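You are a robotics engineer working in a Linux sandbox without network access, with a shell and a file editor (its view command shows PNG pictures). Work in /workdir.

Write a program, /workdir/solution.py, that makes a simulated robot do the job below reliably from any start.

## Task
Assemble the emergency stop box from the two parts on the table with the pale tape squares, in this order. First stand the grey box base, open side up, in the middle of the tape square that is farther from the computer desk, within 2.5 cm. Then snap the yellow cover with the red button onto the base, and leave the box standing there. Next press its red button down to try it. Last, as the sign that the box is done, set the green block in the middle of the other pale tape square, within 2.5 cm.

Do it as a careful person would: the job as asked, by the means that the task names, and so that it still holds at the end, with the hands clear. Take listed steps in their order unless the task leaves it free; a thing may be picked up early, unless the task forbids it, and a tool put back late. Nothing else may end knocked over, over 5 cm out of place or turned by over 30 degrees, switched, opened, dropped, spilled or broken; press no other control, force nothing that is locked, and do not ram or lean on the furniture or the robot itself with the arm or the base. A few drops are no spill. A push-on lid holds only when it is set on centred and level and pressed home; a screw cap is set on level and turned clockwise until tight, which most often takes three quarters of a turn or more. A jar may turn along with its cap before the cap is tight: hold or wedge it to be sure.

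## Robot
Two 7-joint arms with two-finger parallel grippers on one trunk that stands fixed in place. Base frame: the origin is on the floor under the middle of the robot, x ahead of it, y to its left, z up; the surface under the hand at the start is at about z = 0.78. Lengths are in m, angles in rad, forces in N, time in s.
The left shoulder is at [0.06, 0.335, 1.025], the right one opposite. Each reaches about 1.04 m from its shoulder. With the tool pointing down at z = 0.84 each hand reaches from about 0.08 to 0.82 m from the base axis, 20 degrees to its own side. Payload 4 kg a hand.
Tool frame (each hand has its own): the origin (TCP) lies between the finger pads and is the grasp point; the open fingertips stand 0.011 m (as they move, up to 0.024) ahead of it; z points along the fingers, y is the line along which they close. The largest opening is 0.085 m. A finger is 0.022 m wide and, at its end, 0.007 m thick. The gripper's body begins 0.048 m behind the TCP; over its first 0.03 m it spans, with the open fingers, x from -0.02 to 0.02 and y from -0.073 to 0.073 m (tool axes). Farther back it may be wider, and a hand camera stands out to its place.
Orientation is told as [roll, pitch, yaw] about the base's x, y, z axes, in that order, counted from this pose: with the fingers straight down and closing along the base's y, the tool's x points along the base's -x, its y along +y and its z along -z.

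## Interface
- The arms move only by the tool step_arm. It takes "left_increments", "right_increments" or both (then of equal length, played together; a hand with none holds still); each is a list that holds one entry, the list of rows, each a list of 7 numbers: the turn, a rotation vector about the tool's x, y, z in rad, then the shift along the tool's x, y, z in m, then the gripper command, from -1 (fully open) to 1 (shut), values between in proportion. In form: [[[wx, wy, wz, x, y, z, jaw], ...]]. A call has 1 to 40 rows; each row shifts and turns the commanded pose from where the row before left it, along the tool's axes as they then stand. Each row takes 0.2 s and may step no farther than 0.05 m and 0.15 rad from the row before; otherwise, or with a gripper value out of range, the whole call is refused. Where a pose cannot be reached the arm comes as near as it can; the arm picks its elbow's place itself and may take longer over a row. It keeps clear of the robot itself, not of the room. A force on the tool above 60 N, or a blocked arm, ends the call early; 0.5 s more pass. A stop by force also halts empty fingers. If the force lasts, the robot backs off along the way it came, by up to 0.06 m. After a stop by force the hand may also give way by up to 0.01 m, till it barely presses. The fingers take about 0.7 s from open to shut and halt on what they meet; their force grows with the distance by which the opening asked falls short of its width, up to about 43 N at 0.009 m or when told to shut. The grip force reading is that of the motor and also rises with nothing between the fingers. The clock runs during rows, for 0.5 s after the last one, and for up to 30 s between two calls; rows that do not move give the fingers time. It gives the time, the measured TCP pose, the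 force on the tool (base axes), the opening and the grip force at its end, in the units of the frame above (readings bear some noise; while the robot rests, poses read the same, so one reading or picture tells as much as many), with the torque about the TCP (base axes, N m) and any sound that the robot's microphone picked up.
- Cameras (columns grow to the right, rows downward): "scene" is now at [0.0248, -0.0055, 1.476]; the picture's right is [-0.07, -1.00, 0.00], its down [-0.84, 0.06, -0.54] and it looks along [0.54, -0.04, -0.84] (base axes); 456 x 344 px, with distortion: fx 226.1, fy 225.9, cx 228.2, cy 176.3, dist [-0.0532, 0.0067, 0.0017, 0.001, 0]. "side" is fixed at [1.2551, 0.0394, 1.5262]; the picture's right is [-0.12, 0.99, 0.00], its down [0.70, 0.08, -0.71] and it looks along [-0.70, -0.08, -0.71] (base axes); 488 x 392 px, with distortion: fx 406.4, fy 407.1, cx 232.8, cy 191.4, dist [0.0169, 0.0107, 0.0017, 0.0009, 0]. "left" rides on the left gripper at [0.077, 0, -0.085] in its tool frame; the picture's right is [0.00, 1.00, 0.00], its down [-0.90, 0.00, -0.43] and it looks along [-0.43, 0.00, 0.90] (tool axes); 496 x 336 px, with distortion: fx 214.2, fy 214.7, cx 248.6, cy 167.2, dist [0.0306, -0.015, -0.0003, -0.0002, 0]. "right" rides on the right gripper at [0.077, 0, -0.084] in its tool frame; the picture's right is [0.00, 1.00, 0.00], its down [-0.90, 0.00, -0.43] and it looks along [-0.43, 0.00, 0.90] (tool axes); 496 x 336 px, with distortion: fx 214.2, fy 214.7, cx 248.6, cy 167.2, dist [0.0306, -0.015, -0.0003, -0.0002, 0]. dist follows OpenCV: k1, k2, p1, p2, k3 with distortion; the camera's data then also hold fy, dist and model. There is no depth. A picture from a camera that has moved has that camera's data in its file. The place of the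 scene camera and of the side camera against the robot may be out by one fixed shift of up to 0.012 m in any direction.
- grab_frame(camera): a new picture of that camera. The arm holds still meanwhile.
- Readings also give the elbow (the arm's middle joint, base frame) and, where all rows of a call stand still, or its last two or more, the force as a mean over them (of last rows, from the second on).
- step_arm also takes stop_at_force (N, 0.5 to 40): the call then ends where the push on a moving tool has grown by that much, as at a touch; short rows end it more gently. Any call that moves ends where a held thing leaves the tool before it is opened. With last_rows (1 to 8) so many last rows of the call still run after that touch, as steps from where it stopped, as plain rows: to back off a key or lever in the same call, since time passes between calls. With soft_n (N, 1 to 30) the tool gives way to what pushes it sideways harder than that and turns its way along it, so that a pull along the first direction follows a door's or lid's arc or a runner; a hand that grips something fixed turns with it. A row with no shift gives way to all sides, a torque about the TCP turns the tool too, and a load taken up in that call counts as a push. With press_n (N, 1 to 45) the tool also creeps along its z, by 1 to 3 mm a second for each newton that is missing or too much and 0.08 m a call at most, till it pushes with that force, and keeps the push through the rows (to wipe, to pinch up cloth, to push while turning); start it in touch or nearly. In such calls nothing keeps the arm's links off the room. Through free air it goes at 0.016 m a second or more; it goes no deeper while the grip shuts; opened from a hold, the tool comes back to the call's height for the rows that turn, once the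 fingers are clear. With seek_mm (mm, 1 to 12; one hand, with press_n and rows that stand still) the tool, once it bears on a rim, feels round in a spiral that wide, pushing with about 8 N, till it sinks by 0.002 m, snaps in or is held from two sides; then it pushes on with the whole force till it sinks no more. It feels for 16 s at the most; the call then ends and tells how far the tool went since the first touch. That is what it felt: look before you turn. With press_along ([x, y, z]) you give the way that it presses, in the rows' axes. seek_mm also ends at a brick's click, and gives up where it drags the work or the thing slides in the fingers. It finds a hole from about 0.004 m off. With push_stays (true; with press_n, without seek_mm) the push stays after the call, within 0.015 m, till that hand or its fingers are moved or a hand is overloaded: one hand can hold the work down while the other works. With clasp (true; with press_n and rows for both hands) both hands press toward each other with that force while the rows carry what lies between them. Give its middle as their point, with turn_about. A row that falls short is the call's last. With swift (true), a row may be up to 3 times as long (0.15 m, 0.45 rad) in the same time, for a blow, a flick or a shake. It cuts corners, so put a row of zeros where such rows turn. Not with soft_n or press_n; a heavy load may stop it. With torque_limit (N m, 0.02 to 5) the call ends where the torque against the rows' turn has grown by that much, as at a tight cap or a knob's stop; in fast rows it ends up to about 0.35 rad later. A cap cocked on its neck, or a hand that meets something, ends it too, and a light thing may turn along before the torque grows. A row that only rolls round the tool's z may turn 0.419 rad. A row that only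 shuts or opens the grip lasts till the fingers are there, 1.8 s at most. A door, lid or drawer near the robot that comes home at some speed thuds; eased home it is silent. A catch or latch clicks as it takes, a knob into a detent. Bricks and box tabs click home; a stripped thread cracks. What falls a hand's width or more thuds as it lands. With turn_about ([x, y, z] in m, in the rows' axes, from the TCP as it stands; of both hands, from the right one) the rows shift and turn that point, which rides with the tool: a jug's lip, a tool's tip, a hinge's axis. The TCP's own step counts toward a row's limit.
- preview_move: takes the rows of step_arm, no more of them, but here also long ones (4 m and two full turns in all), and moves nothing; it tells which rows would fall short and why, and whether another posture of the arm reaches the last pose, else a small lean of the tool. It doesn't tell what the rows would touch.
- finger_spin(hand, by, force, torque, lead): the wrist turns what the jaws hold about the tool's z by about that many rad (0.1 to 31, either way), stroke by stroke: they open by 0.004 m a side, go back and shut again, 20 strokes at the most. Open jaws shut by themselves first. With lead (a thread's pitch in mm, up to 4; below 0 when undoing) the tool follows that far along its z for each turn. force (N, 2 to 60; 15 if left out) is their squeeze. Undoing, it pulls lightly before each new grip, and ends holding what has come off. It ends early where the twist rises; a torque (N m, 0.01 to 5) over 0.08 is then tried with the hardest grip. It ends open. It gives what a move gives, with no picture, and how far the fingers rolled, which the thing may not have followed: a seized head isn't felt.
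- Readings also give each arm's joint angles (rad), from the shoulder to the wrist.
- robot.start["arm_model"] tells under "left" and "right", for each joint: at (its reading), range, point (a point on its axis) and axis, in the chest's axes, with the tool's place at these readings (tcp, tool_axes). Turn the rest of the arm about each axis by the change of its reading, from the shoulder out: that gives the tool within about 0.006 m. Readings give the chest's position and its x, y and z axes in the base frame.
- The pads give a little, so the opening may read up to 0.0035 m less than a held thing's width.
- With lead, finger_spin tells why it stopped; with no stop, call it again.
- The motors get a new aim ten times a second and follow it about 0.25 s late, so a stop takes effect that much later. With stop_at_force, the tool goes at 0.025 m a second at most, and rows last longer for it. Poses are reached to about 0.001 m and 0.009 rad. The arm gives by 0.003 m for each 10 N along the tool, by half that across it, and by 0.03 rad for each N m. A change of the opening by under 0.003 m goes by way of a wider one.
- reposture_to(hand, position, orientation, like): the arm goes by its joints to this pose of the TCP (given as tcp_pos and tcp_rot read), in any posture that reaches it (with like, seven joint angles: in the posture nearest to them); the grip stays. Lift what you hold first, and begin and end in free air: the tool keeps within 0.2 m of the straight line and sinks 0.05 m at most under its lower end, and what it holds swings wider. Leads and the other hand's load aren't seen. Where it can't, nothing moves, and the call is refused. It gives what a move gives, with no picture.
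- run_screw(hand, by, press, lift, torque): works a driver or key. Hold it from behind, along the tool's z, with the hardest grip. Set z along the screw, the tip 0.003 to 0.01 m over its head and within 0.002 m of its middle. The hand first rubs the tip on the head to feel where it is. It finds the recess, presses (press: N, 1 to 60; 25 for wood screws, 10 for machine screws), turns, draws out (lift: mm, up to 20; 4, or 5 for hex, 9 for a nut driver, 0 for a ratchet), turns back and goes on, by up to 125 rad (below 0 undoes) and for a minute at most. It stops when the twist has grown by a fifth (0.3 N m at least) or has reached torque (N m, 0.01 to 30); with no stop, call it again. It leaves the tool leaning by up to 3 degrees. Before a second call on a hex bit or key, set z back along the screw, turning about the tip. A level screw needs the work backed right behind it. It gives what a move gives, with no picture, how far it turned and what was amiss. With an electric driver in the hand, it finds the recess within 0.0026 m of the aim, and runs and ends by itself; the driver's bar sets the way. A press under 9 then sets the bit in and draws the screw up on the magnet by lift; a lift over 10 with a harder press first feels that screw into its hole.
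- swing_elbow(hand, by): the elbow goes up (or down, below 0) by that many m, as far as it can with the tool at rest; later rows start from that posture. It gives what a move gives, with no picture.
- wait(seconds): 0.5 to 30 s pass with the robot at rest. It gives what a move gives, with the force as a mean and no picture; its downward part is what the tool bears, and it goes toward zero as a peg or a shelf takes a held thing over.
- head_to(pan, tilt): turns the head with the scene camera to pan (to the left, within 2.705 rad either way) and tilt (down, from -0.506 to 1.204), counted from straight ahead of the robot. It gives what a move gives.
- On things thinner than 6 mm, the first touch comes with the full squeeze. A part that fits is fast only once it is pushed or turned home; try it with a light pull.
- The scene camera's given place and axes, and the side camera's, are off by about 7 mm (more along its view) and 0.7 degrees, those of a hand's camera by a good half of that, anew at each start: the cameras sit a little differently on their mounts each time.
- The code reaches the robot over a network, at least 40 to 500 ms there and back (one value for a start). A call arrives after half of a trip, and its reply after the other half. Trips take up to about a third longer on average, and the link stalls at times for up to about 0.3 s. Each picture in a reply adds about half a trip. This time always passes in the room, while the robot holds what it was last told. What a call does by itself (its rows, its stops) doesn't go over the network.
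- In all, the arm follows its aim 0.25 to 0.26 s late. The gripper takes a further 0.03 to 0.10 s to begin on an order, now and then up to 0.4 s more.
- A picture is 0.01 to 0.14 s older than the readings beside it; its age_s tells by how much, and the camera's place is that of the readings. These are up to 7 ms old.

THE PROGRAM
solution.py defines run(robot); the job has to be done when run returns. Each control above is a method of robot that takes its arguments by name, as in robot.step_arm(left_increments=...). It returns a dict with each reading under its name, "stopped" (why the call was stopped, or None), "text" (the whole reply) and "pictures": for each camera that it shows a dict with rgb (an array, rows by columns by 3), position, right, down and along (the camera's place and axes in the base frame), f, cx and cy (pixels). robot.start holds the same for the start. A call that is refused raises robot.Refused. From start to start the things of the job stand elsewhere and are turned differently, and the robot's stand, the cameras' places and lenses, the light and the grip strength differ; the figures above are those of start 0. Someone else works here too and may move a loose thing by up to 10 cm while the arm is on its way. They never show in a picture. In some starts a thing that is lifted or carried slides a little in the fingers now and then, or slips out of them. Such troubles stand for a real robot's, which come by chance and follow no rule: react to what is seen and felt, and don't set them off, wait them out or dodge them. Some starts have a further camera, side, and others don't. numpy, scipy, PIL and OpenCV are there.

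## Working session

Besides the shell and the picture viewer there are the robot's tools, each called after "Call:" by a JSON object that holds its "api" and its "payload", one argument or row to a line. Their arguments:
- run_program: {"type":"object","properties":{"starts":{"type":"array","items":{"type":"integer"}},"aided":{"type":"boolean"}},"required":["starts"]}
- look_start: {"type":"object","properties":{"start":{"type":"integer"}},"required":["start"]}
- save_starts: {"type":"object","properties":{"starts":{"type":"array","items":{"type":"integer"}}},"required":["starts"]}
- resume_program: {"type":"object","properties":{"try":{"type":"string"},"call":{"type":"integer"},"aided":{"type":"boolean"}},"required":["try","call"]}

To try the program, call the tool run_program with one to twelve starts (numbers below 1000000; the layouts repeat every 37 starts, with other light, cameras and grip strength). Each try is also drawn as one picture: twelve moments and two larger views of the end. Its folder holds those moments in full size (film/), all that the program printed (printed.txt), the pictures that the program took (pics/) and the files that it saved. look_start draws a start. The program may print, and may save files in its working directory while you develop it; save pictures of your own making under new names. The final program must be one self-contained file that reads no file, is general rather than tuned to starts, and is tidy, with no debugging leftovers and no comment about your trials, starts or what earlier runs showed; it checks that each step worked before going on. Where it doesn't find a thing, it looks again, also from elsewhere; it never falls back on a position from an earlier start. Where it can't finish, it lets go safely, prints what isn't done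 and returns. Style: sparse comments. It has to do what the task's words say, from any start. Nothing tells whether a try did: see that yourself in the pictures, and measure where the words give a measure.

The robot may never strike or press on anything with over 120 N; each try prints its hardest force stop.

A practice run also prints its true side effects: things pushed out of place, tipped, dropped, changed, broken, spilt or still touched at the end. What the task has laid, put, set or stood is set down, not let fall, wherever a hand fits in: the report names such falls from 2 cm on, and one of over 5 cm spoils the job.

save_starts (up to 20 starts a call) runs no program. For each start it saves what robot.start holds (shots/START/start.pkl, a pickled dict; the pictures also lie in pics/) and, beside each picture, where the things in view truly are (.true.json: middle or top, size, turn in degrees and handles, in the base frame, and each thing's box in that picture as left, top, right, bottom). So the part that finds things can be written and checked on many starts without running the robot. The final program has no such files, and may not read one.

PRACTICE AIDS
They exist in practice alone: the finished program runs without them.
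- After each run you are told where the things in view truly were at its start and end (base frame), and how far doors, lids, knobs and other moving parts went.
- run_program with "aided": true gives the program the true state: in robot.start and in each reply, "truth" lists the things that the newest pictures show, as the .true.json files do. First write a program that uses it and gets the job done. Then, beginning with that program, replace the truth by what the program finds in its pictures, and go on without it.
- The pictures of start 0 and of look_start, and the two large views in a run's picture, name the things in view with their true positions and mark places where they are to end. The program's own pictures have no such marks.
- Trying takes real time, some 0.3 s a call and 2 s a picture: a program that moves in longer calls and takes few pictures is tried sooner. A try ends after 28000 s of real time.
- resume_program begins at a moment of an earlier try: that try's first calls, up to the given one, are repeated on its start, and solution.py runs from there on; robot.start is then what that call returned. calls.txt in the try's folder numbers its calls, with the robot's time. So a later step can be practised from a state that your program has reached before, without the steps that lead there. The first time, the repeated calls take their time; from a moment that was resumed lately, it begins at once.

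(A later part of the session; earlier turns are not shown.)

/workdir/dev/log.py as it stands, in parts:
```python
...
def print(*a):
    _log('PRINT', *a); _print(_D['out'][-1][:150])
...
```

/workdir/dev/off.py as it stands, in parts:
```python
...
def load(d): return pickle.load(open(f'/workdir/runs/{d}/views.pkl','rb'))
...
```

```bash
cd /workdir && sed -n 1,520p src/b_job.py
```

```text
# Moving. A stance is the tool's x, y, z, the way that its camera side faces, and its lean that way.

class Mishap(Exception):
    """Something went wrong that another try may mend."""


def tool_poses(stances):
    x, y, z, facing, lean = np.atleast_2d(stances).T
    cf, sf, cl, sl, zero = np.cos(facing), np.sin(facing), np.cos(lean), np.sin(lean), 0 * x
    return np.moveaxis([[cl * cf, sf, sl * cf, x], [cl * sf, -cf, sl * sf, y],
                        [sl, zero, -cl, z], [zero, zero, zero, zero + 1]], 2, 0)


def stance_of(tool):
    facing = np.arctan2(tool[..., 0, 1], -tool[..., 1, 1])
    lean = np.arctan2(tool[..., 0, 2] * np.cos(facing) + tool[..., 1, 2] * np.sin(facing), -tool[..., 2, 2])
    return np.stack([tool[..., 0, 3], tool[..., 1, 3], tool[..., 2, 3], facing, lean], -1)


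def raised(stance, by):
    return stance + np.array([0, 0, by, 0, 0])


def hovering(stance):
    """Above and a little behind a stance, clear of the low things and with a good view of its place."""
    x, y, z, facing, lean = np.moveaxis(stance, -1, 0)
    return np.stack([x - 0.05 * np.cos(facing), y - 0.05 * np.sin(facing),
                     np.maximum(z + 0.03, TABLE + 0.135), facing, lean], -1)


def between(start, end, step, turn=0.11):
    change = np.subtract(end, start)
    count = max(np.linalg.norm(change[:3]) / step, np.linalg.norm(change[3:]) / turn, 1)
    return np.linspace(start, end, int(np.ceil(count)) + 1)


def swept(spheres, stances):
    poses = tool_poses(stances)
    centres = np.einsum("nij,mj->nmi", poses[:, :3, :3], spheres[:, :3]) + poses[:, None, :3, 3]
    return np.c_[centres.reshape(-1, 3), np.tile(spheres[:, 3], len(poses))]


def footprint(shape, pose):
    a, b, _ = shape.solids[0]
    points = np.array([(x, y, 0.004) for x in np.linspace(-a, a, 4) for y in np.linspace(-b, b, 5)])
    return np.c_[apply(pose, points), np.full(len(points), 0.004)]


@dataclass
class Grip:
    shape: Shape
    hold: np.ndarray  # the thing's pose in the tool's frame
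    widths: tuple
    opening: float
    cost: float

    @property
    def by_sides(self):
        return self.opening == WIDE_OPEN

    def stance(self, pose):
        return stance_of(pose @ np.linalg.inv(self.hold))


def grips(shape):
    def grip(turn, lean, back, height, widths, opening, cost, side=0.0):
        spot = height * UP - back * heading(turn) + side * heading(turn + np.pi / 2)
        return Grip(shape, np.linalg.inv(tool_poses([*spot, turn, lean])[0]), widths, opening, cost)

    lengthwise, crosswise = (np.pi / 2, -np.pi / 2), (0, np.pi)
    if shape is BLOCK:
        return [grip(turn + skew, lean, 0.005 * lean, 0.029, (0.03, 0.052), opening,
                     6 * abs(skew) + 2 * abs(lean - 0.5) + 150 * (0.07 - opening))
                for turn in lengthwise + crosswise for skew in (0, -0.2, 0.2, -0.4, 0.4, -0.6, 0.6, np.pi / 4)
                for opening in (0.07, 0.035 * (np.cos(skew) + abs(np.sin(skew))) + 0.012)
                for lean in (0.1, 0.3, 0.5, 0.7, 0.85, 1.0, 1.15)]
    if shape is BASE:
        by_sides = [grip(turn, lean, back, 0.023, (0.071, 0.081), WIDE_OPEN, 3 * abs(lean - 0.5) + 60 * (back - 0.01))
                    for turn in lengthwise for back in (0.01, 0.02, 0.03) for lean in (0.35, 0.5, 0.6, 0.7, 0.8, 0.95)
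                    if lean < 0.75 or back > 0.015]
        by_arch = [grip(turn, lean, 0.024 * np.sin(lean) - 0.004, 0.05, (-0.001, 0.012), 0.03,
                        5 + abs(lean - 0.5), side)
                   for turn in crosswise for side in (-0.047, 0.047) for lean in (0.3, 0.5, 0.7, 0.9)]
        return by_sides + by_arch
    foot = RIM if shape is BOX else 0.0
    by_sides = [grip(turn, lean, 0.019, foot + 0.035, (0.071, 0.081), WIDE_OPEN, 8 * (lean - 0.5))
                for turn in lengthwise for lean in (0.5, 0.6, 0.7)]
    by_button = [grip(turn, lean, 0.0, foot + 0.076, (0.028, 0.045), 0.07, 8 + abs(lean - 0.5))
                 for turn in np.arange(8) * np.pi / 4 for lean in (0.5, 0.7, 0.9)]
    return by_sides + by_button


class Link:
    """The robot's controls, its newest readings and the sounds that it has heard."""

    def __init__(self, robot):
        self.robot, self.reading, self.sounds = robot, robot.start, ""

    def call(self, control, **arguments):
        self.reading = getattr(self.robot, control)(**arguments)
        self.sounds += f" {self.reading.get('heard') or ''}"
        return self.reading

    def picture(self, camera):
        self.call("wait", seconds=0.5)
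        return self.robot.grab_frame(camera=camera)["pictures"][camera]


class Hand:
    UPPER_ARM, FOREARM, WRIST = 0.421, 0.314, 0.31
    ELBOW_UP = [-0.2, 0.3, 0.1, 1.4, 0.0, 1.45, 0.33]

    def __init__(self, link, name):
        self.link, self.name = link, name
        self.side = 1 if name == "left" else -1
        self.shoulder = np.array([0.06, 0.335 * self.side, 1.025])
        self.parking = np.array([0.48, 0.46 * self.side, 1.08, 0, 0])
        picture = link.reading["pictures"][name]
        camera = frame(picture["position"], np.c_[picture["right"], picture["down"], picture["along"]])
        self.mount = np.linalg.inv(self.tool) @ camera
        self.calibrated, self.wood = False, None
        self.jaw, self.grip = -1.0, None
        self.stuck, self.missed = False, []

    def read(self, what):
        return self.link.reading[f"{self.name}_{what}"]

    @property
    def tool(self):
        return frame(self.read("tcp_pos"), Rotation.from_euler("xyz", self.read("tcp_rot")).as_matrix() @ FINGERS_DOWN)

    @property
    def stance(self):
        stance = stance_of(self.tool)
        winding = -0.3 * self.side * self.read("joint angles")[6]
        stance[3] = wrap(stance[3] - winding) + winding
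        return stance

    @property
    def cramped(self):
        angles = np.array(self.read("joint angles"))
        return self.stuck or angles[[1, 5]].min() < 0 or abs(angles[[0, 2, 4]]).max() > 2

    @property
    def opening(self):
        return self.read("width")

    @property
    def load_pose(self):
        return self.tool @ self.grip.hold

    def spheres(self):
        spheres = hand_spheres(self.opening)
        return np.vstack([spheres, footprint(self.grip.shape, self.grip.hold)]) if self.grip else spheres

    def strain(self, stances, limit=0.724):
        """How awkward each stance is for the arm; infinite where it is out of reach."""
        poses = tool_poses(stances)
        wrist = poses[:, :3, 3] - self.WRIST * poses[:, :3, 2] - self.shoulder
        reach, bearing = np.linalg.norm(wrist, axis=1), np.arctan2(wrist[:, 1], wrist[:, 0])
        rise = np.arcsin(wrist[:, 2] / reach) + np.arccos(np.minimum(
            (self.UPPER_ARM ** 2 + reach ** 2 - self.FOREARM ** 2) / (2 * self.UPPER_ARM * reach), 1))
        elbow = self.UPPER_ARM * np.c_[np.cos(rise) * np.cos(bearing), np.cos(rise) * np.sin(bearing), np.sin(rise)]
        bend = np.arccos(np.clip(((wrist - elbow) * poses[:, :3, 2]).sum(1) / self.FOREARM, -1, 1))
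        turn = abs(np.atleast_2d(stances)[:, 3] - bearing)
        excess = [(reach - 0.67) / 0.03, (turn - 1.0) / 0.8, (0.4 - bend) / 0.22, (rise - 1.15) / 0.2]
        beyond = (reach > limit) | (turn > 2.2) | (bend > 1.9) | (rise > 1.5)
        missed = sum(np.linalg.norm((np.atleast_2d(stances) - stance) / (0.06, 0.06, 0.06, 0.4, 0.15), axis=1) < 1
                     for stance in self.missed)
        return np.where(beyond, np.inf, (np.maximum(excess, 0) ** 2).sum(0) + 3 * missed)

    def play(self, rows, touch=None):
        options = {"stop_at_force": touch} if touch else {}
        stopped = self.link.call("step_arm", **{f"{self.name}_increments": [rows]}, **options)["stopped"]
        if stopped and not (touch and "as much as was asked" in stopped):
            raise Mishap(stopped)
        return bool(stopped)

    def rows_to(self, stance, step):
        poses = tool_poses(between(self.stance, stance, step))
        roll = Rotation.from_matrix(poses[0, :3, :3].T @ self.tool[:3, :3]).as_rotvec()
        fading = np.maximum(1 - np.arange(len(poses)) * 0.03 / max(np.linalg.norm(roll), 0.03), 0)
        poses[:, :3, :3] = poses[:, :3, :3] @ Rotation.from_rotvec(np.outer(fading, roll)).as_matrix()
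        steps = np.linalg.inv(poses[:-1]) @ poses[1:]
        turns = Rotation.from_matrix(steps[:, :3, :3]).as_rotvec()
        return np.c_[turns, steps[:, :3, 3], np.full(len(steps), self.jaw)].tolist()

    def move(self, stance, step=0.04, touch=None):
        """Go in a straight line. With touch (N), tell whether a push of that size ended the move."""
        for _ in range(5):
            rows = self.rows_to(stance, step)
            if self.play(rows[:40], touch):
                return True
            if len(rows) <= 40:
                break
        return False

    def travel(self, stance):
        preview = self.link.robot.preview_move(**{f"{self.name}_increments": [self.rows_to(stance, 0.045)[:40]]})
        if "would fall short" not in preview["text"]:
            self.move(stance, 0.018 if self.grip else 0.04)
        self.confirm(stance, 0.015, 0.08)

    def is_at(self, stance, distance, angle):
        return alike(tool_poses(stance)[0], self.tool, distance, angle)

    def settle(self, stance):
        for _ in range(3):
            if not self.is_at(stance, 0.0012, 0.01):
                self.move(stance, 0.015)
        self.confirm(stance, 0.003, 0.02)

    def confirm(self, stance, distance, angle):
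        if not self.is_at(stance, distance, angle):
            self.stuck = True
            self.missed.append(stance)
            raise Mishap(f"the {self.name} hand falls short of its place")

    def reposture(self):
        self.move(raised(self.stance, max(self.parking[2] - self.stance[2], 0)))
        self.stuck, tool = False, tool_poses(self.parking)[0]
        self.link.call("reposture_to", hand=self.name, position=tool[:3, 3].tolist(), like=self.ELBOW_UP,
                       orientation=Rotation.from_matrix(tool[:3, :3] @ FINGERS_DOWN).as_euler("xyz").tolist())

    def set_jaw(self, opening):
        jaw = 1 - 2 * opening / WIDE_OPEN
        if jaw != self.jaw:
            self.jaw = jaw
            self.play([[0, 0, 0, 0, 0, 0, jaw]])

    def lower(self):
        """Down until the load stands."""
        self.move(raised(self.stance, TABLE - 0.012 - self.load_pose[2, 3]), 0.0025, touch=2.5)
        self.ease_off()

    def draw_back(self):
        self.set_jaw(min(self.opening + 0.022, WIDE_OPEN))
        clear = hovering(self.stance)
        self.move(raised(self.stance, 0.025), 0.015)
        self.move(clear, 0.025)
        self.set_jaw(WIDE_OPEN)

    def ease_off(self):
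        for _ in range(5):
            push = self.link.call("wait", seconds=0.5)[f"{self.name}_wrist_force"][2]
            if push < 2:
                return
            self.move(raised(self.stance, min(push / 2000, 0.008)))

    def look(self):
        return View(self.link.picture(self.name), self)


class Table:
    """What is known to stand on the table, and ways to move among it."""

    def __init__(self, hands):
        self.hands, self.things, self.squares = hands, {}, []
        self.clutter = np.ones(table_grid(0.01).shape[:2])

    def gap(self, spheres, without=()):
        centres, gaps = spheres[:, :3], []
        for shape, pose in self.things.items():
            if shape not in without:
                local = abs(apply(np.linalg.inv(pose), centres))
                gaps += [np.linalg.norm(np.maximum(local - solid, 0), axis=1) for solid in shape.solids]
        cells = (centres[:, :2] - (AREA[0], AREA[2])).T / 0.01
        gaps.append(np.hypot(ndimage.map_coordinates(self.clutter, cells, order=1, mode="nearest"),
                             np.maximum(centres[:, 2] - TABLE - 0.1, 0)))
        return float((np.min(gaps, axis=0) - spheres[:, 3]).min())

    def is_free(self, shape, pose, without=()):
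        return self.gap(footprint(shape, pose), (shape, *without)) > 0.003

    def route(self, hand, end):
        """The lowest and shortest free way to a stance, as its corners."""
        start, spheres = hand.stance, hand.spheres()
        needed = min(0.015, self.gap(swept(spheres, [start, end])) - 0.002)
        floor = max(start[2], end[2]) if hand.grip else min(start[2], end[2])
        detours = [np.zeros(3)] + [far * heading(n * np.pi / 4) for far in (0.07, 0.14, 0.22) for n in range(8)]
        ways = []
        for lift in (0, 0.026, 0.045, 0.09, 0.15, 0.22):
            first, last = (raised(stance, max(floor + lift - stance[2], 0)) for stance in (start, end))
            for detour in detours:
                bend = [(first + last) / 2 + np.r_[detour, 0, 0]] if detour.any() else []
                corners = [start, first, *bend, last, end]
                length = np.linalg.norm(np.diff(corners, axis=0)[:, :3], axis=1).sum()
                ways.append((length + 0.2 * np.linalg.norm(detour) + (5 * lift if hand.grip else 0), corners))
        for _, corners in sorted(ways, key=lambda way: way[0]):
            legs = [(a, b) for a, b in zip(corners, corners[1:]) if abs(b - a).max() > 1e-4]
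            stances = np.vstack([end] + [between(a, b, 0.012, 0.08) for a, b in legs])
            reachable = np.isfinite(hand.strain(stances, 0.731)) | ~np.isfinite(hand.strain(start, 0.731))
            if reachable.all() and self.gap(swept(spheres, stances)) >= needed:
                return [b for _, b in legs]
        raise Mishap(f"no free way for the {hand.name} hand")

    def effort(self, hand, grip, pose, without=()):
        """How hard it is to take or leave a thing there; infinite where it can't be done."""
        stance = grip.stance(pose)
        strain = hand.strain([stance, hovering(stance)]).max()
        if not np.isfinite(strain):
            return np.inf
        approach = swept(hand_spheres(grip.opening), between(hovering(stance), stance, 0.015))
        gap = self.gap(approach, (grip.shape, *without))
        return strain + (max(0.02 - gap, 0) / 0.01) ** 2 if gap > 0.001 else np.inf

    def best_goal(self, hand, grip, goals, without=()):
        """Of the goals, given as (pose, cost), the easiest one and its whole cost."""
        if not goals:
            return None, np.inf
        stances = grip.stance(np.array([pose for pose, _ in goals]))
        least = np.maximum(hand.strain(stances), hand.strain(hovering(stances))) + [cost for _, cost in goals]
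        best, total = None, np.inf
        for number in np.argsort(least):
            pose, cost = goals[number]
            if least[number] >= total:
                break
            cost += self.effort(hand, grip, pose, without)
            if cost < total and self.is_free(grip.shape, pose, without):
                best, total = pose, cost
        return best, total

    def plan(self, shape, goals, onto=()):
        """The hand, grip and goal with which a thing is moved most easily, or None."""
        pose = self.things[shape]
        usable = [grip for grip in grips(shape) if not (is_perched(pose) if grip.by_sides else onto)]
        options = [(grip.cost + self.effort(hand, grip, pose), hand, grip) for hand in self.hands for grip in usable]
        best, total = None, np.inf
        for cost, hand, grip in sorted(options, key=lambda option: option[0]):
            if cost >= total:
                break
            goal, rest = self.best_goal(hand, grip, goals, onto)
            if cost + rest < total:
                best, total = (hand, grip, goal), cost + rest
        return best

    def seating_cost(self, base):
        """How hard it is to set the cover on a base that stands there."""
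        return min(grip.cost + self.effort(hand, grip, base @ frame(RIM * UP), (BASE,))
                   for hand in self.hands for grip in grips(COVER) if grip.by_sides)

    def free_places(self, shape, near):
        """Goals away from the squares and from other things, where either hand can take a thing again."""
        goals = []
        for x, y in itertools.product(np.arange(0.52, 0.73, 0.04), np.arange(-0.2, 0.21, 0.04)):
            gap = self.gap(np.array([[x, y, TABLE, np.hypot(*shape.solids[0][:2])]]), (shape,))
            if gap > 0.02 and all(apart((x, y), square) > 0.11 for square in self.squares):
                cost = 8 * apart((x, y), (0.6, 0)) + 3 * apart((x, y), near) + 40 * max(0.07 - gap, 0)
                goals += [(on_table(x, y, yaw), cost + 3 * np.cos(yaw) ** 2) for yaw in np.arange(16) * np.pi / 8]
        return goals


class Job:
    SURVEYS = ([(0.58, 0.2, 1.08, 0, 0.42), (0.68, 0.17, 1.08, 0, 0.75)],
               [(0.5, 0.1, 1.08, -0.5, 0.3), (0.72, 0.34, 1.08, -0.6, 0.6)])

    def __init__(self, robot):
        self.link = Link(robot)
        self.hands = [Hand(self.link, "left"), Hand(self.link, "right")]
        self.table = Table(self.hands)
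        self.things = self.table.things
        self.views = [View(robot.start["pictures"][hand.name], hand) for hand in self.hands]
        self.parts, self.lost, self.desk = [BASE, COVER], True, None

    # Getting about

    def go(self, hand, stance):
        for corner in self.table.route(hand, np.array(stance, float)):
            hand.travel(corner)

    def park(self, hand):
        if not hand.cramped and not hand.is_at(hand.parking, 0.02, 0.1):
            self.go(hand, hand.parking)
        if hand.cramped:
            hand.reposture()

    def reach(self, hand, stance, opening=WIDE_OPEN):
        self.park(self.hands[1 - self.hands.index(hand)])
        if hand.cramped:
            hand.reposture()
        hand.set_jaw(opening)
        self.go(hand, stance)

    def viewpoints(self, hand, point, distance):
        """Stances from which the hand's camera looks down at a point, the easiest first."""
        stances = np.array([(0, 0, 0, facing, lean)
                            for facing in np.arange(-2, 2.1, 0.2) for lean in (0.3, 0.45, 0.6, 0.8)])
        stances[:, :3] = point - tool_poses(stances)[:, :3, :3] @ apply(hand.mount, distance * UP)
        costs = hand.strain(stances) + 4 * abs(stances[:, 4] - 0.45) + 0.1 * abs(stances[:, 3])
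        return [stances[n] for n in np.argsort(costs)
                if costs[n] < 3 and self.table.gap(swept(hand_spheres(WIDE_OPEN), stances[n])) > 0.02]

    def look_at(self, point):
        for hand in sorted(self.hands, key=lambda hand: apart(hand.shoulder, point)):
            for stance in self.viewpoints(hand, point, 0.24)[:1]:
                self.reach(hand, stance)
                return hand.look()
        raise Mishap("no place to look from")

    # Finding things

    def find_desk(self):
        for pans in ((0.75, -0.75), (0.3, -0.3, 1.2, -1.2)):
            screens = []
            for pan in pans:
                self.link.call("head_to", pan=pan, tilt=0.55)
                screens += find_screens(self.link.picture("scene"))
            self.link.call("head_to", pan=0, tilt=0.85)
            if screens:
                return max(screens, key=lambda screen: screen[0])[1]
            for hand in self.hands:
                self.park(hand)
        raise Mishap("the computer desk is not in sight")

    def survey(self):
        if self.desk is None:
            self.desk = self.find_desk()
        views = [] if self.table.squares else self.views
        for spots in self.SURVEYS:
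            for hand, spot in itertools.product(self.hands, spots):
                self.reach(hand, np.multiply(spot, (1, hand.side, 1, hand.side, 1)))
                views.append(hand.look())
            found = {shape: pose for shape in (*self.parts, BLOCK, TOWER) if (pose := find(views, shape)) is not None}
            squares = self.table.squares or find_squares(views)
            if len(squares) == 2 and all(shape in found for shape in (*self.parts, BLOCK)):
                break
        self.things.update(found)
        self.table.clutter = find_clutter(views, list(self.things.items()))
        missing = [shape.name for shape in self.parts if shape not in self.things]
        if len(squares) < 2:
            missing.append("tape squares")
        if missing:
            raise Mishap("not found: " + ", ".join(missing))
        self.table.squares = sorted(squares, key=lambda square: -apart(square, self.desk))
        self.lost = False

    def measure(self, view, shape):
        """Find a thing anew near where it was; gives its pose and the sighting of its screw holes."""
        before = self.things[shape]
        pose = find([view], shape, before[:3, 3], 0.14)
        if pose is None:
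            self.lost = True
            raise Mishap(f"the {shape.name} is not where it was")
        pose = on_table(*pose[:2, 3], yaw_of(before) + wrap(yaw_of(pose) - yaw_of(before), shape.period))
        guesses = [guess for guess in (pose, before) if shape.marks is not None and alike(guess, pose, 0.02, 0.5)]
        fits = [fit for guess in guesses if (fit := fit_standing(view, shape, grounded(guess)))]
        pose, sighting = max(fits, key=lambda fit: len(fit[1][1]), default=(pose, None))
        if shape is COVER and apart(pose[:3, 3], self.things[BASE][:3, 3]) < 0.12:
            pose = fit_perched(view, shape, pose)
        self.things[shape] = pose
        self.notice_moves(view)
        return self.things[shape], sighting

    def notice_moves(self, view):
        for shape, pose in self.things.items():
            if view.overlap(shape, pose)[2] > 0.8 and match([view], shape, pose) < 0.35:
                moved = find([view], shape, pose[:3, 3], 0.14)
                self.things[shape] = pose if moved is None else moved

    def calibrate(self, hand):
        """Find where the camera truly sits, from three looks at one of the parts."""
        choices = []
        for shape in self.parts:
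            point = apply(self.things[shape], shape.marks.mean(0))
            near, far = self.viewpoints(hand, point, 0.22), self.viewpoints(hand, point, 0.29)
            if near and far:
                first, last = (min(near, key=lambda stance: round(abs(stance[3] - far[0][3] - turn), 2))
                               for turn in (-0.6, 0.6))
                choices.append((last[3] - first[3] - apart(point, hand.shoulder), shape, [first, far[0], last]))
        _, shape, stances = max(choices, key=lambda choice: choice[0], default=(0, None, []))
        sightings = []
        for stance in stances:
            self.reach(hand, stance)
            sightings.append(self.measure(hand.look(), shape)[1])
        sightings = [sighting for sighting in sightings if sighting]
        if len(sightings) > 1:
            mount, error = fit_mount(hand.mount, self.things[shape], sightings)
            if error < 0.5 and np.linalg.norm((mount - hand.mount)[:3, 3]) < 0.025:
                hand.mount, hand.calibrated = mount, True
                self.measure(sightings[-1][0], shape)

    def refine_square(self, number, views):
        for square in find_squares([view for view in views if view.hand.calibrated]):
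            if apart(square, self.table.squares[number]) < 0.045:
                self.table.squares[number] = square

    # Handling things

    def pick(self, shape, goals, onto=()):
        """Take hold of a thing and lift it a little; gives the hand and the goal, or None if no hand can do it."""
        for _ in range(4):
            plan = self.table.plan(shape, goals, onto)
            if plan is None:
                return None
            hand, grip, goal = plan
            planned = self.things[shape]
            self.reach(hand, hovering(grip.stance(planned)), grip.opening)
            pose, _ = self.measure(hand.look(), shape)
            if alike(pose, planned, 0.012, 0.12) and np.isfinite(self.table.effort(hand, grip, pose)):
                break
        else:
            raise Mishap(f"the {shape.name} does not keep its place")
        stance = grip.stance(pose)
        hand.settle(hovering(stance))
        if hand.move(stance, 0.005, touch=3):
            raise Mishap(f"the fingers met something on their way to the {shape.name}")
        hand.settle(stance)
        if match([hand.look()], shape, pose) < 0.55:
            raise Mishap(f"the {shape.name} is not between the fingers")
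        hand.set_jaw(0)
        if not grip.widths[0] < hand.opening < grip.widths[1]:
            raise Mishap(f"the fingers did not close on the {shape.name}")
        hand.grip = grip
        del self.things[shape]
        self.lift(hand, is_perched(pose))
        return hand, goal

    def lift(self, hand, off_base):
        height = RIM + OVER_SEAT if off_base else CARRY
        hand.move(raised(hand.stance, TABLE + height - hand.load_pose[2, 3]), 0.005)
```

```bash
cd /workdir && sed -n 520,745p src/b_job.py
```

```text
        hand.move(raised(hand.stance, TABLE + height - hand.load_pose[2, 3]), 0.005)

    def inspect(self, hand):
        """See how the load now sits in the fingers."""
        grip, view = hand.grip, hand.look()
        hold = fit_held(view, grip.shape, grip.hold)
        if hold is None or not grip.widths[0] < hand.opening < grip.widths[1]:
            raise Mishap(f"the {grip.shape.name} is not held as it should be")
        grip.hold = hold
        return view

    def has_snapped(self, hand):
        return hand.grip.shape is COVER and "snap" in self.link.sounds

    def release(self, hand):
        shape, pose = hand.grip.shape, grounded(hand.load_pose)
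        if self.has_snapped(hand):
            shape, pose, self.parts = BOX, self.things.pop(BASE), [BOX]
        self.things[shape], hand.grip = pose, None
        hand.draw_back()
        self.measure(hand.look(), shape)

    def place(self, hand, goal):
        grip = hand.grip
        self.go(hand, raised(grip.stance(goal), CARRY))
        self.notice_moves(self.inspect(hand))
        if self.table.gap(footprint(grip.shape, goal)) < 0:
            raise Mishap(f"something has come into the way of the {grip.shape.name}")
        hand.settle(raised(grip.stance(goal), CARRY))
        hand.lower()
        self.release(hand)

    def shift(self, shape, goals):
        taken = self.pick(shape, goals)
        if taken:
            self.place(*taken)
        return bool(taken)

    def set_aside(self, shape):
        return self.shift(shape, self.table.free_places(shape, self.things[shape][:3, 3]))

    def make_way(self, shape, target):
        """No hand can take the thing to the target: move what hinders, or the thing to a handier place."""
        here = self.things[shape][:3, 3]
        loose = [other for other in (BLOCK, COVER, BASE) if other in self.things and other is not shape
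                 and not (other is BASE and self.stands_in(BASE, 0, 0.02))]
        at_target = [other for other in loose if apart(self.things[other][:3, 3], target) < 0.13]
        at_hand = [other for other in loose if apart(self.things[other][:3, 3], here) < 0.16]
        if not any(self.set_aside(thing) for thing in at_target + [shape] + at_hand):
            self.lost = True
            raise Mishap(f"no hand can move the {shape.name}")

    def put_down(self, hand):
        grip = hand.grip
        hold = fit_held(hand.look(), grip.shape, grip.hold)
        if hold is None:
            return
        grip.hold = hold
        below = grounded(hand.load_pose)
        if not self.table.is_free(grip.shape, below):
            goal, _ = self.table.best_goal(hand, grip, self.table.free_places(grip.shape, below[:3, 3]))
            with suppress(Mishap):
                if goal is not None:
                    self.lift(hand, self.table.gap(footprint(grip.shape, below)) < -0.003)
                    self.go(hand, raised(grip.stance(goal), CARRY))
        hand.lower()

    def recover(self):
        """Set down what is held, and take the hands out of the way of things."""
        for hand in self.hands:
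            if hand.grip:
                if hand.opening > hand.grip.widths[0] and not self.has_snapped(hand):
                    self.put_down(hand)
                self.release(hand)
            elif hand.stance[2] < TABLE + 0.125:
                hand.draw_back()

    # The steps. Each gives True once it is seen to be done, and is called again otherwise.

    def stands_in(self, shape, number, within=0.01):
        return apart(self.things[shape][:3, 3], self.table.squares[number]) < within

    def prepare(self):
        for hand in self.hands:
            for _ in range(3):
                if not hand.calibrated:
                    self.calibrate(hand)
        for number in (0, 1):
            self.refine_square(number, self.views)
        return True

    def stand_base(self):
        if self.stands_in(BASE, 0) and np.isfinite(self.table.seating_cost(self.things[BASE])):
            return True
        x, y, _ = self.table.squares[0]
        poses = [on_table(x, y, yaw) for yaw in np.arange(48) * np.pi / 24]
        if not self.shift(BASE, [(pose, 1.5 * self.table.seating_cost(pose)) for pose in poses]):
            self.make_way(BASE, (x, y))
        return False

    def snap_cover(self):
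        if BOX in self.things:
            return True
        if is_perched(self.things[COVER]) and self.set_aside(COVER) or not self.stand_base():
            return False
        self.link.sounds = ""
        seats = [(self.things[BASE] @ twist([0, 0, RIM, 0, 0, turn]), 0) for turn in (0, np.pi)]
        taken = self.pick(COVER, seats, (BASE,))
        if not taken:
            self.make_way(COVER, self.table.squares[0])
            return False
        hand, seat = taken
        first_hold = hand.grip.hold
        for offset in (0, 0.0025, -0.0025):
            seat = self.sight_base(hand, seat, first_hold)
            if self.push_home(hand, seat @ frame((0, offset, 0))):
                self.release(hand)
                return True
        raise Mishap("the cover does not snap in")

    def sight_base(self, hand, seat, first_hold):
        """With the cover in hand beside the base, find exactly where it has to go."""
        behind = frame(-0.04 * heading(hand.grip.stance(seat)[3])) @ seat
        sides = [behind @ frame((side, 0, height - RIM)) for side in (-0.115, 0.115) for height in (CARRY, 0.045)]
        beside, _ = self.table.best_goal(hand, hand.grip, [
            (pose, 5 * apart(pose[:3, 3], hand.stance) + 50 * (pose[2, 3] - TABLE)) for pose in sides])
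        if beside is None:
            raise Mishap("no room beside the base")
        self.go(hand, hand.grip.stance(beside))
        view = self.inspect(hand)
        if np.linalg.norm((hand.grip.hold - first_hold)[:3, 3]) > 0.009:
            raise Mishap("the cover has slid in the fingers")
        base, _ = self.measure(view, BASE)
        if not self.stands_in(BASE, 0, 0.013):
            raise Mishap("the base has left its square")
        return on_table(*base[:2, 3], yaw_of(seat) + wrap(yaw_of(base) - yaw_of(seat), np.pi)) @ frame(RIM * UP)

    def push_home(self, hand, seat):
        hand.move(raised(hand.stance, TABLE + 0.046 - hand.load_pose[2, 3]), 0.012)
        hand.move(raised(hand.grip.stance(seat), OVER_SEAT), 0.015)
        self.inspect(hand)
        stance = hand.grip.stance(seat)
        hand.settle(raised(stance, OVER_SEAT))
        hand.move(raised(stance, 0.005), 0.003, touch=6)
        if hand.stance[2] < stance[2] + 0.009:
            for force in (12, 20):
                if not self.has_snapped(hand):
                    hand.move(raised(hand.stance, -0.022), 0.0015, touch=force)
        hand.ease_off()
        if not self.has_snapped(hand):
            self.lift(hand, True)
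        return self.has_snapped(hand)

    def try_button(self):
        view = self.look_at(self.things[BOX][:3, 3] + 0.06 * UP)
        hand, (box, _) = view.hand, self.measure(view, BOX)
        stances = np.array([(0, 0, 0, hand.stance[3], lean) for lean in (0.3, 0.4, 0.5, 0.6, 0.7, 0.8)])
        stances[:, :3] = box[:3, 3] + BUTTON_TOP * UP - tool_poses(stances)[:, :3, :3] @ (-0.006, 0, 0.024)
        stance = stances[np.argmin(hand.strain(stances) + stances[:, 4])]
        self.go(hand, raised(stance, 0.04))
        hand.set_jaw(0)
        hand.settle(raised(stance, 0.025))
        self.link.sounds = ""
        for force in (12, 20):
            if "click" not in self.link.sounds:
                hand.move(raised(stance, -0.02), 0.0015, touch=force)
        felt_down = -0.006 < hand.stance[2] - stance[2] < 0
        hand.move(raised(stance, 0.04), 0.01)
        if "click" not in self.link.sounds and not felt_down:
            raise Mishap("the button did not go down")
        return True

    def keep_box(self):
        self.measure(self.look_at(self.things[BOX][:3, 3] + 0.06 * UP), BOX)
        return self.stands_in(BOX, 0, 0.016) or self.bring(BOX, self.table.squares[0])

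    def set_block(self):
        if BLOCK not in self.things:
            self.lost = True
            raise Mishap("the green block is not in sight")
        view = self.look_at(np.r_[self.table.squares[1][:2], TABLE + 0.06])
        self.notice_moves(view)
        self.refine_square(1, [view])
        self.bring(BLOCK, self.table.squares[1])
        return self.stands_in(BLOCK, 1)

    def bring(self, shape, square):
        if not self.shift(shape, [(on_table(*square[:2], yaw), 0) for yaw in np.arange(24) * np.pi / 12]):
            self.make_way(shape, square)
        return False

    def withdraw(self):
        for hand in self.hands:
            self.park(hand)
        return True

    def persist(self, step):
        for _ in range(12):
            try:
                self.recover()
                if self.lost and step != self.withdraw:
                    self.survey()
                if step():
                    return True
            except (Mishap, self.link.robot.Refused) as mishap:
                print(f"Trying again: {mishap}")
        return False


def run(robot):
    job = Job(robot)
    steps = [("find the parts and the tape squares", job.prepare),
             ("stand the base in its square", job.stand_base),
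             ("snap the cover onto the base", job.snap_cover),
             ("press the red button", job.try_button),
             ("leave the box in its square", job.keep_box),
             ("set the green block in its square", job.set_block),
             ("see that the box is still in its square", job.keep_box)]
    while steps and job.persist(steps[0][1]):
        steps.pop(0)
    job.persist(job.withdraw)
    print("Not done: " + "; ".join(name for name, _ in steps) if steps else "The job is done.")
```

```bash
cd /workdir && ls runs/022_start370 runs/022_start370/pics | head -80; cat runs/022_start370/printed.txt; cat runs/022_start371/printed.txt; cat dev/sheet.py
```

```text
runs/022_start370:
calls.txt
film
film.png
pics
printed.txt
solution.py

runs/022_start370/pics:
000_left.json
000_left.png
000_right.json
000_right.png
000_scene.json
000_scene.png
000_side.json
000_side.png
003_scene.json
003_scene.png
006_scene.json
006_scene.png
015_left.json
015_left.png
019_left.json
019_left.png
026_right.json
026_right.png
031_right.json
031_right.png
039_left.json
039_left.png
044_left.json
044_left.png
048_left.json
048_left.png
056_right.json
056_right.png
061_right.json
061_right.png
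065_right.json
065_right.png
073_left.json
073_left.png
079_left.json
079_left.png
086_left.json
086_left.png
090_left.json
090_left.png
094_left.json
094_left.png
103_left.json
103_left.png
112_left.json
112_left.png
117_left.json
117_left.png
122_left.json
122_left.png
133_left.json
133_left.png
135_left.json
135_left.png
143_left.json
143_left.png
150_right.json
150_right.png
156_right.json
156_right.png
164_right.json
164_right.png
169_right.json
169_right.png
179_right.json
179_right.png
183_right.json
183_right.png
196_right.json
196_right.png
202_left.json
Trying again: the base is not between the fingers
Trying again: the cover has slid in the fingers
The job is done.
Trying again: the base is not between the fingers
Trying again: the cover has slid in the fingers
Trying again: the cover is not held as it should be
The job is done.
import sys,glob,cv2,numpy as np
d=sys.argv[1];a,b=int(sys.argv[2]),int(sys.argv[3])
fs=[f for f in sorted(glob.glob(f'/workdir/runs/{d}/pics/*.png')) if 'scene' not in f and 'side' not in f][a:b]
ims=[]
for f in fs:
    i=cv2.resize(cv2.imread(f),(300,203));cv2.putText(i,f.split('/')[-1][:-4],(3,14),0,0.5,(0,255,255),1);ims.append(i)
while len(ims)%4: ims.append(0*ims[0])
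cv2.imwrite('/workdir/dev/m1.png',np.vstack([np.hstack(ims[i:i+4]) for i in range(0,len(ims),4)]))
```

```bash
cd /workdir && ls runs/022_start370/film runs/022_start371/film; ls runs/022_start370/pics/*.png | wc -l; sed -n 115,175p runs/022_start370/calls.txt | cut -c1-200; python3 dev/sheet.py 022_start370 18 42
```

```text
runs/022_start370/film:
00_0s.png
01_16s.png
02_36s.png
03_60s.png
04_79s.png
05_103s.png
06_136s.png
07_162s.png
08_192s.png
09_225s.png
10_265s.png
11_305s.png

runs/022_start371/film:
00_0s.png
01_23s.png
02_50s.png
03_77s.png
04_104s.png
05_129s.png
06_162s.png
07_196s.png
08_247s.png
09_307s.png
10_363s.png
11_433s.png
41
115 167.8 s grab_frame
116 169.5 s step_arm
117 170.6 s wait
118 171.7 s step_arm
119 172.8 s step_arm
120 174.0 s step_arm
121 175.2 s wait
122 175.3 s grab_frame
123 176.5 s preview_move
124 180.2 s step_arm
125 180.3 s preview_move
126 183.4 s step_arm
127 184.6 s wait
128 184.7 s grab_frame
129 186.5 s step_arm
130 191.7 s step_arm
131 192.6 s step_arm
132 193.8 s wait
133 193.9 s grab_frame
134 195.7 s step_arm
135 197.1 s step_arm
136 197.3 s preview_move
137 198.2 s step_arm
138 198.3 s preview_move
139 199.2 s step_arm
140 200.4 s wait
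141 200.5 s grab_frame
142 202.4 s step_arm
143 204.9 s step_arm
144 206.1 s wait
145 206.2 s grab_frame
146 207.4 s step_arm
147 210.4 s step_arm
148 213.5 s step_arm
149 214.6 s wait
150 215.7 s step_arm
151 216.8 s step_arm
152 218.2 s step_arm
153 219.4 s wait
154 219.6 s grab_frame
155 220.2 s preview_move
156 221.7 s step_arm
157 222.9 s wait
158 223.0 s grab_frame
159 223.7 s preview_move
160 224.8 s step_arm
161 226.5 s step_arm
162 227.3 s step_arm
163 233.5 s step_arm
164 235.2 s step_arm
165 236.9 s step_arm
166 237.1 s preview_move
167 238.1 s step_arm
168 239.3 s wait
169 239.5 s grab_frame
170 240.4 s preview_move
171 242.9 s step_arm
172 243.1 s preview_move
173 246.5 s step_arm
174 247.7 s wait
175 247.8 s grab_frame
```

View /workdir/dev/m1.png

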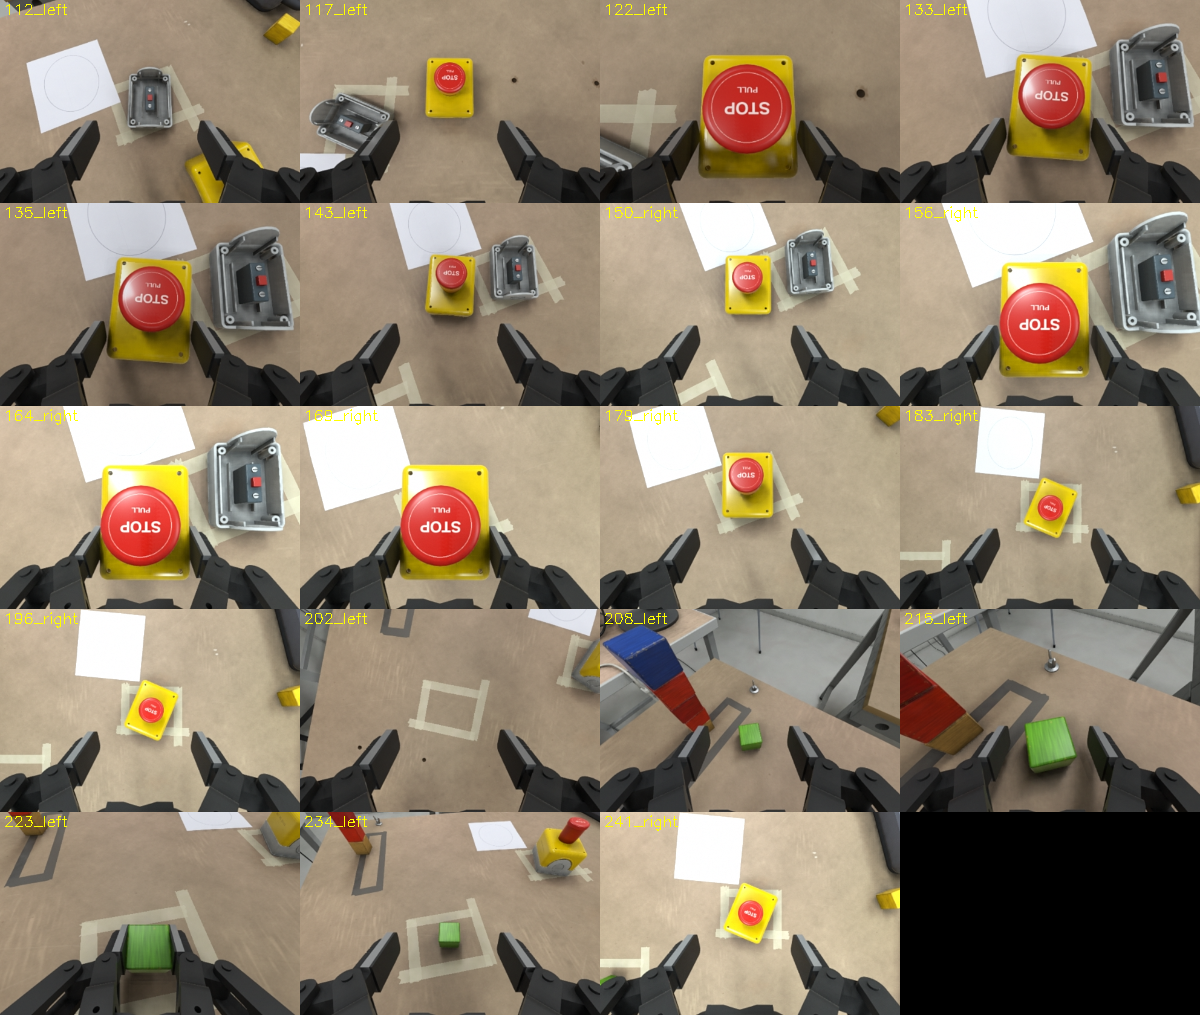

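```bash
cd /workdir && cat > dev/paper.py <<'EOF'
import sys,glob,json,cv2,numpy as np
d=sys.argv[1]
fs=[f for f in sorted(glob.glob(f'/workdir/runs/{d}/pics/*.png')) if 'scene' not in f and 'side' not in f]
step=0.002
X,Y=np.meshgrid(np.arange(0.45,1.1,step),np.arange(-0.45,0.5,step),indexing='ij')
P=np.dstack([X,Y,0*X+0.78])
tiles=[]
for f in fs:
    j=json.load(open(f[:-4]+'.json'))
    im=cv2.imread(f)
    R=np.c_[j['right'],j['down'],j['along']]
    L=(P-np.array(j['position']))@R
    xy=np.clip(L[...,:2]/np.maximum(L[...,2:],0.01),-1.6,1.6);x,y=xy[...,0],xy[...,1]
    k1,k2,p1,p2,k3=j.get('dist',[0]*5);r=x*x+y*y;rad=1+r*(k1+r*(k2+r*k3))
    u=(x*rad+2*p1*x*y+p2*(r+2*x*x))*j['f']+j['cx'];v=(y*rad+p1*(r+2*y*y)+2*p2*x*y)*j.get('fy',j['f'])+j['cy']
    top=cv2.remap(im,u.astype(np.float32),v.astype(np.float32),cv2.INTER_LINEAR)
    t=top.astype(float)+4
    m=((t[...,0]/t[...,2]>0.97)&(t.min(2)>165)).astype(np.uint8)
    m=cv2.morphologyEx(m,cv2.MORPH_OPEN,np.ones((7,7),np.uint8))
    cs,_=cv2.findContours(m,cv2.RETR_EXTERNAL,cv2.CHAIN_APPROX_SIMPLE)
    if cs:
        c=max(cs,key=cv2.contourArea)
        (cy,cx),(w,h),a=cv2.minAreaRect(c)
        if w*h*step*step>0.004:
            print(f.split('/')[-1],'centre %.3f %.3f size %.3f %.3f angle %.1f fill %.2f'%(0.45+cx*step,-0.45+cy*step,w*step,h*step,a,cv2.contourArea(c)/(w*h)))
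EOF
python3 dev/paper.py 022_start370; echo; python3 dev/paper.py 022_start371
```

```text
000_left.png centre 1.066 0.190 size 0.068 0.212 angle 90.0 fill 0.94
000_right.png centre 0.820 -0.112 size 0.148 0.096 angle 90.0 fill 0.72
015_left.png centre 0.836 -0.087 size 0.152 0.150 angle 90.0 fill 0.98
019_left.png centre 0.832 -0.086 size 0.152 0.148 angle 90.0 fill 0.99
026_right.png centre 0.824 -0.081 size 0.148 0.146 angle 90.0 fill 0.99
031_right.png centre 0.824 -0.081 size 0.148 0.146 angle 90.0 fill 0.99
056_right.png centre 0.797 -0.129 size 0.090 0.058 angle 90.0 fill 0.80
061_right.png centre 0.825 -0.084 size 0.146 0.144 angle 90.0 fill 0.87
065_right.png centre 0.783 -0.086 size 0.066 0.136 angle 90.0 fill 0.82
073_left.png centre 0.846 -0.090 size 0.156 0.152 angle 90.0 fill 0.81
086_left.png centre 0.846 -0.090 size 0.156 0.152 angle 90.0 fill 0.81
090_left.png centre 0.842 -0.087 size 0.156 0.154 angle 90.0 fill 0.98
094_left.png centre 0.797 -0.126 size 0.057 0.071 angle 88.0 fill 0.68
103_left.png centre 0.835 -0.098 size 0.158 0.108 angle 90.0 fill 0.92
112_left.png centre 0.835 -0.078 size 0.154 0.152 angle 90.0 fill 1.00
133_left.png centre 0.871 -0.113 size 0.158 0.118 angle 5.2 fill 0.76
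135_left.png centre 0.871 -0.113 size 0.158 0.118 angle 5.2 fill 0.76
143_left.png centre 0.890 -0.115 size 0.154 0.153 angle 5.2 fill 0.82
150_right.png centre 0.874 -0.111 size 0.148 0.138 angle 5.3 fill 0.79
156_right.png centre 0.856 -0.109 size 0.148 0.101 angle 5.3 fill 0.71
164_right.png centre 0.856 -0.109 size 0.148 0.101 angle 5.4 fill 0.75
169_right.png centre 0.880 -0.111 size 0.148 0.149 angle 5.2 fill 0.92
179_right.png centre 0.879 -0.111 size 0.147 0.149 angle 5.3 fill 0.93
183_right.png centre 0.878 -0.111 size 0.147 0.150 angle 5.2 fill 0.97
196_right.png centre 0.878 -0.110 size 0.148 0.150 angle 5.2 fill 0.96
202_left.png centre 0.842 -0.112 size 0.060 0.152 angle 90.0 fill 0.66
223_left.png centre 0.873 -0.125 size 0.159 0.094 angle 5.9 fill 0.89
234_left.png centre 0.901 -0.122 size 0.154 0.159 angle 5.4 fill 0.97
241_right.png centre 0.878 -0.110 size 0.147 0.150 angle 5.2 fill 0.97

000_right.png centre 0.817 -0.099 size 0.138 0.126 angle 90.0 fill 0.79
027_right.png centre 0.825 -0.085 size 0.146 0.142 angle 90.0 fill 0.98
031_right.png centre 0.827 -0.083 size 0.142 0.142 angle 90.0 fill 0.99
056_right.png centre 0.799 -0.111 size 0.098 0.098 angle 90.0 fill 0.62
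061_right.png centre 0.826 -0.088 size 0.144 0.144 angle 90.0 fill 0.91
065_right.png centre 0.790 -0.087 size 0.076 0.142 angle 90.0 fill 0.82
070_right.png centre 0.788 -0.044 size 0.072 0.060 angle 90.0 fill 0.86
114_right.png centre 0.826 -0.086 size 0.144 0.144 angle 90.0 fill 0.98
147_left.png centre 0.887 -0.119 size 0.179 0.115 angle 22.4 fill 0.51
154_right.png centre 0.880 -0.117 size 0.143 0.140 angle 6.5 fill 0.73
163_right.png centre 0.862 -0.091 size 0.094 0.101 angle 6.6 fill 0.71
169_right.png centre 0.859 -0.081 size 0.076 0.090 angle 6.5 fill 0.65
180_right.png centre 0.888 -0.074 size 0.053 0.142 angle 3.5 fill 0.55
186_right.png centre 0.873 -0.117 size 0.143 0.128 angle 6.6 fill 0.68
195_right.png centre 0.871 -0.117 size 0.144 0.127 angle 6.7 fill 0.67
203_right.png centre 0.853 -0.081 size 0.145 0.057 angle 48.6 fill 0.44
213_right.png centre 0.885 -0.101 size 0.126 0.149 angle 79.3 fill 0.44
218_right.png centre 0.883 -0.119 size 0.145 0.147 angle 6.7 fill 0.91
231_right.png centre 0.859 -0.130 size 0.108 0.119 angle 18.1 fill 0.85
258_right.png centre 0.856 -0.114 size 0.143 0.095 angle 6.9 fill 0.78
262_right.png centre 0.882 -0.119 size 0.143 0.145 angle 6.7 fill 0.85
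273_right.png centre 0.883 -0.118 size 0.142 0.146 angle 6.8 fill 0.85
277_right.png centre 0.884 -0.107 size 0.119 0.142 angle 6.3 fill 0.72
335_right.png centre 0.883 -0.118 size 0.143 0.145 angle 6.7 fill 0.96
```

```bash
cd /workdir && ls shots | head -50; ls shots/0 shots/0/pics; python3 - <<'EOF'
import json,glob
for f in glob.glob('/workdir/shots/0/pics/*side*.true.json')[:1]:
    print(json.dumps(json.load(open(f)))[:3000])
EOF
```

```text
0
1
10
11
12
13
14
15
16
17
18
19
2
20
21
22
23
24
25
26
27
28
29
3
30
31
32
33
34
35
36
4
5
6
7
8
9
shots/0:
pics
start.pkl

shots/0/pics:
000_left.json
000_left.png
000_left.true.json
000_right.json
000_right.png
000_right.true.json
000_scene.json
000_scene.png
000_scene.true.json
000_side.json
000_side.png
000_side.true.json
{"time_s": 0.0, "things": [{"name": "switch box base", "centre": [0.518, -0.04, 0.802], "size": [0.076, 0.098, 0.044], "yaw": -148.0, "tilt": 0, "foot_top_z": [0.78, 0.824], "box": [214, 168, 260, 203]}, {"name": "near tape square", "top": [0.731, -0.213, 0.78], "size": [0.084, 0.112], "yaw": 0.0}, {"name": "red stop button", "centre": [0.57, -0.27, 0.845], "handles": [[0.57, -0.27, 0.858]], "moves": "slides", "axis": [0.0, 0.0, -1.0], "now": 0.0, "shut_open": [0.0, 0.004], "box": [132, 165, 149, 187]}, {"name": "green wooden block", "centre": [0.899, 0.188, 0.797], "size": [0.035, 0.035, 0.035], "yaw": -136.0, "tilt": 0, "foot_top_z": [0.78, 0.815], "box": [322, 321, 352, 354]}, {"name": "far tape square", "top": [0.568, 0.095, 0.78], "size": [0.08, 0.124], "yaw": 0.0}, {"name": "contact actuator", "centre": [0.518, -0.04, 0.808], "moves": "slides", "axis": [0.0, 0.0, -1.0], "now": -0.0, "shut_open": [0.0, 0.004]}, {"name": "switch box cover", "centre": [0.57, -0.27, 0.803], "size": [0.076, 0.098, 0.046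], "yaw": 0.0, "tilt": 0, "foot_top_z": [0.78, 0.825], "box": [120, 173, 167, 207]}]}
```

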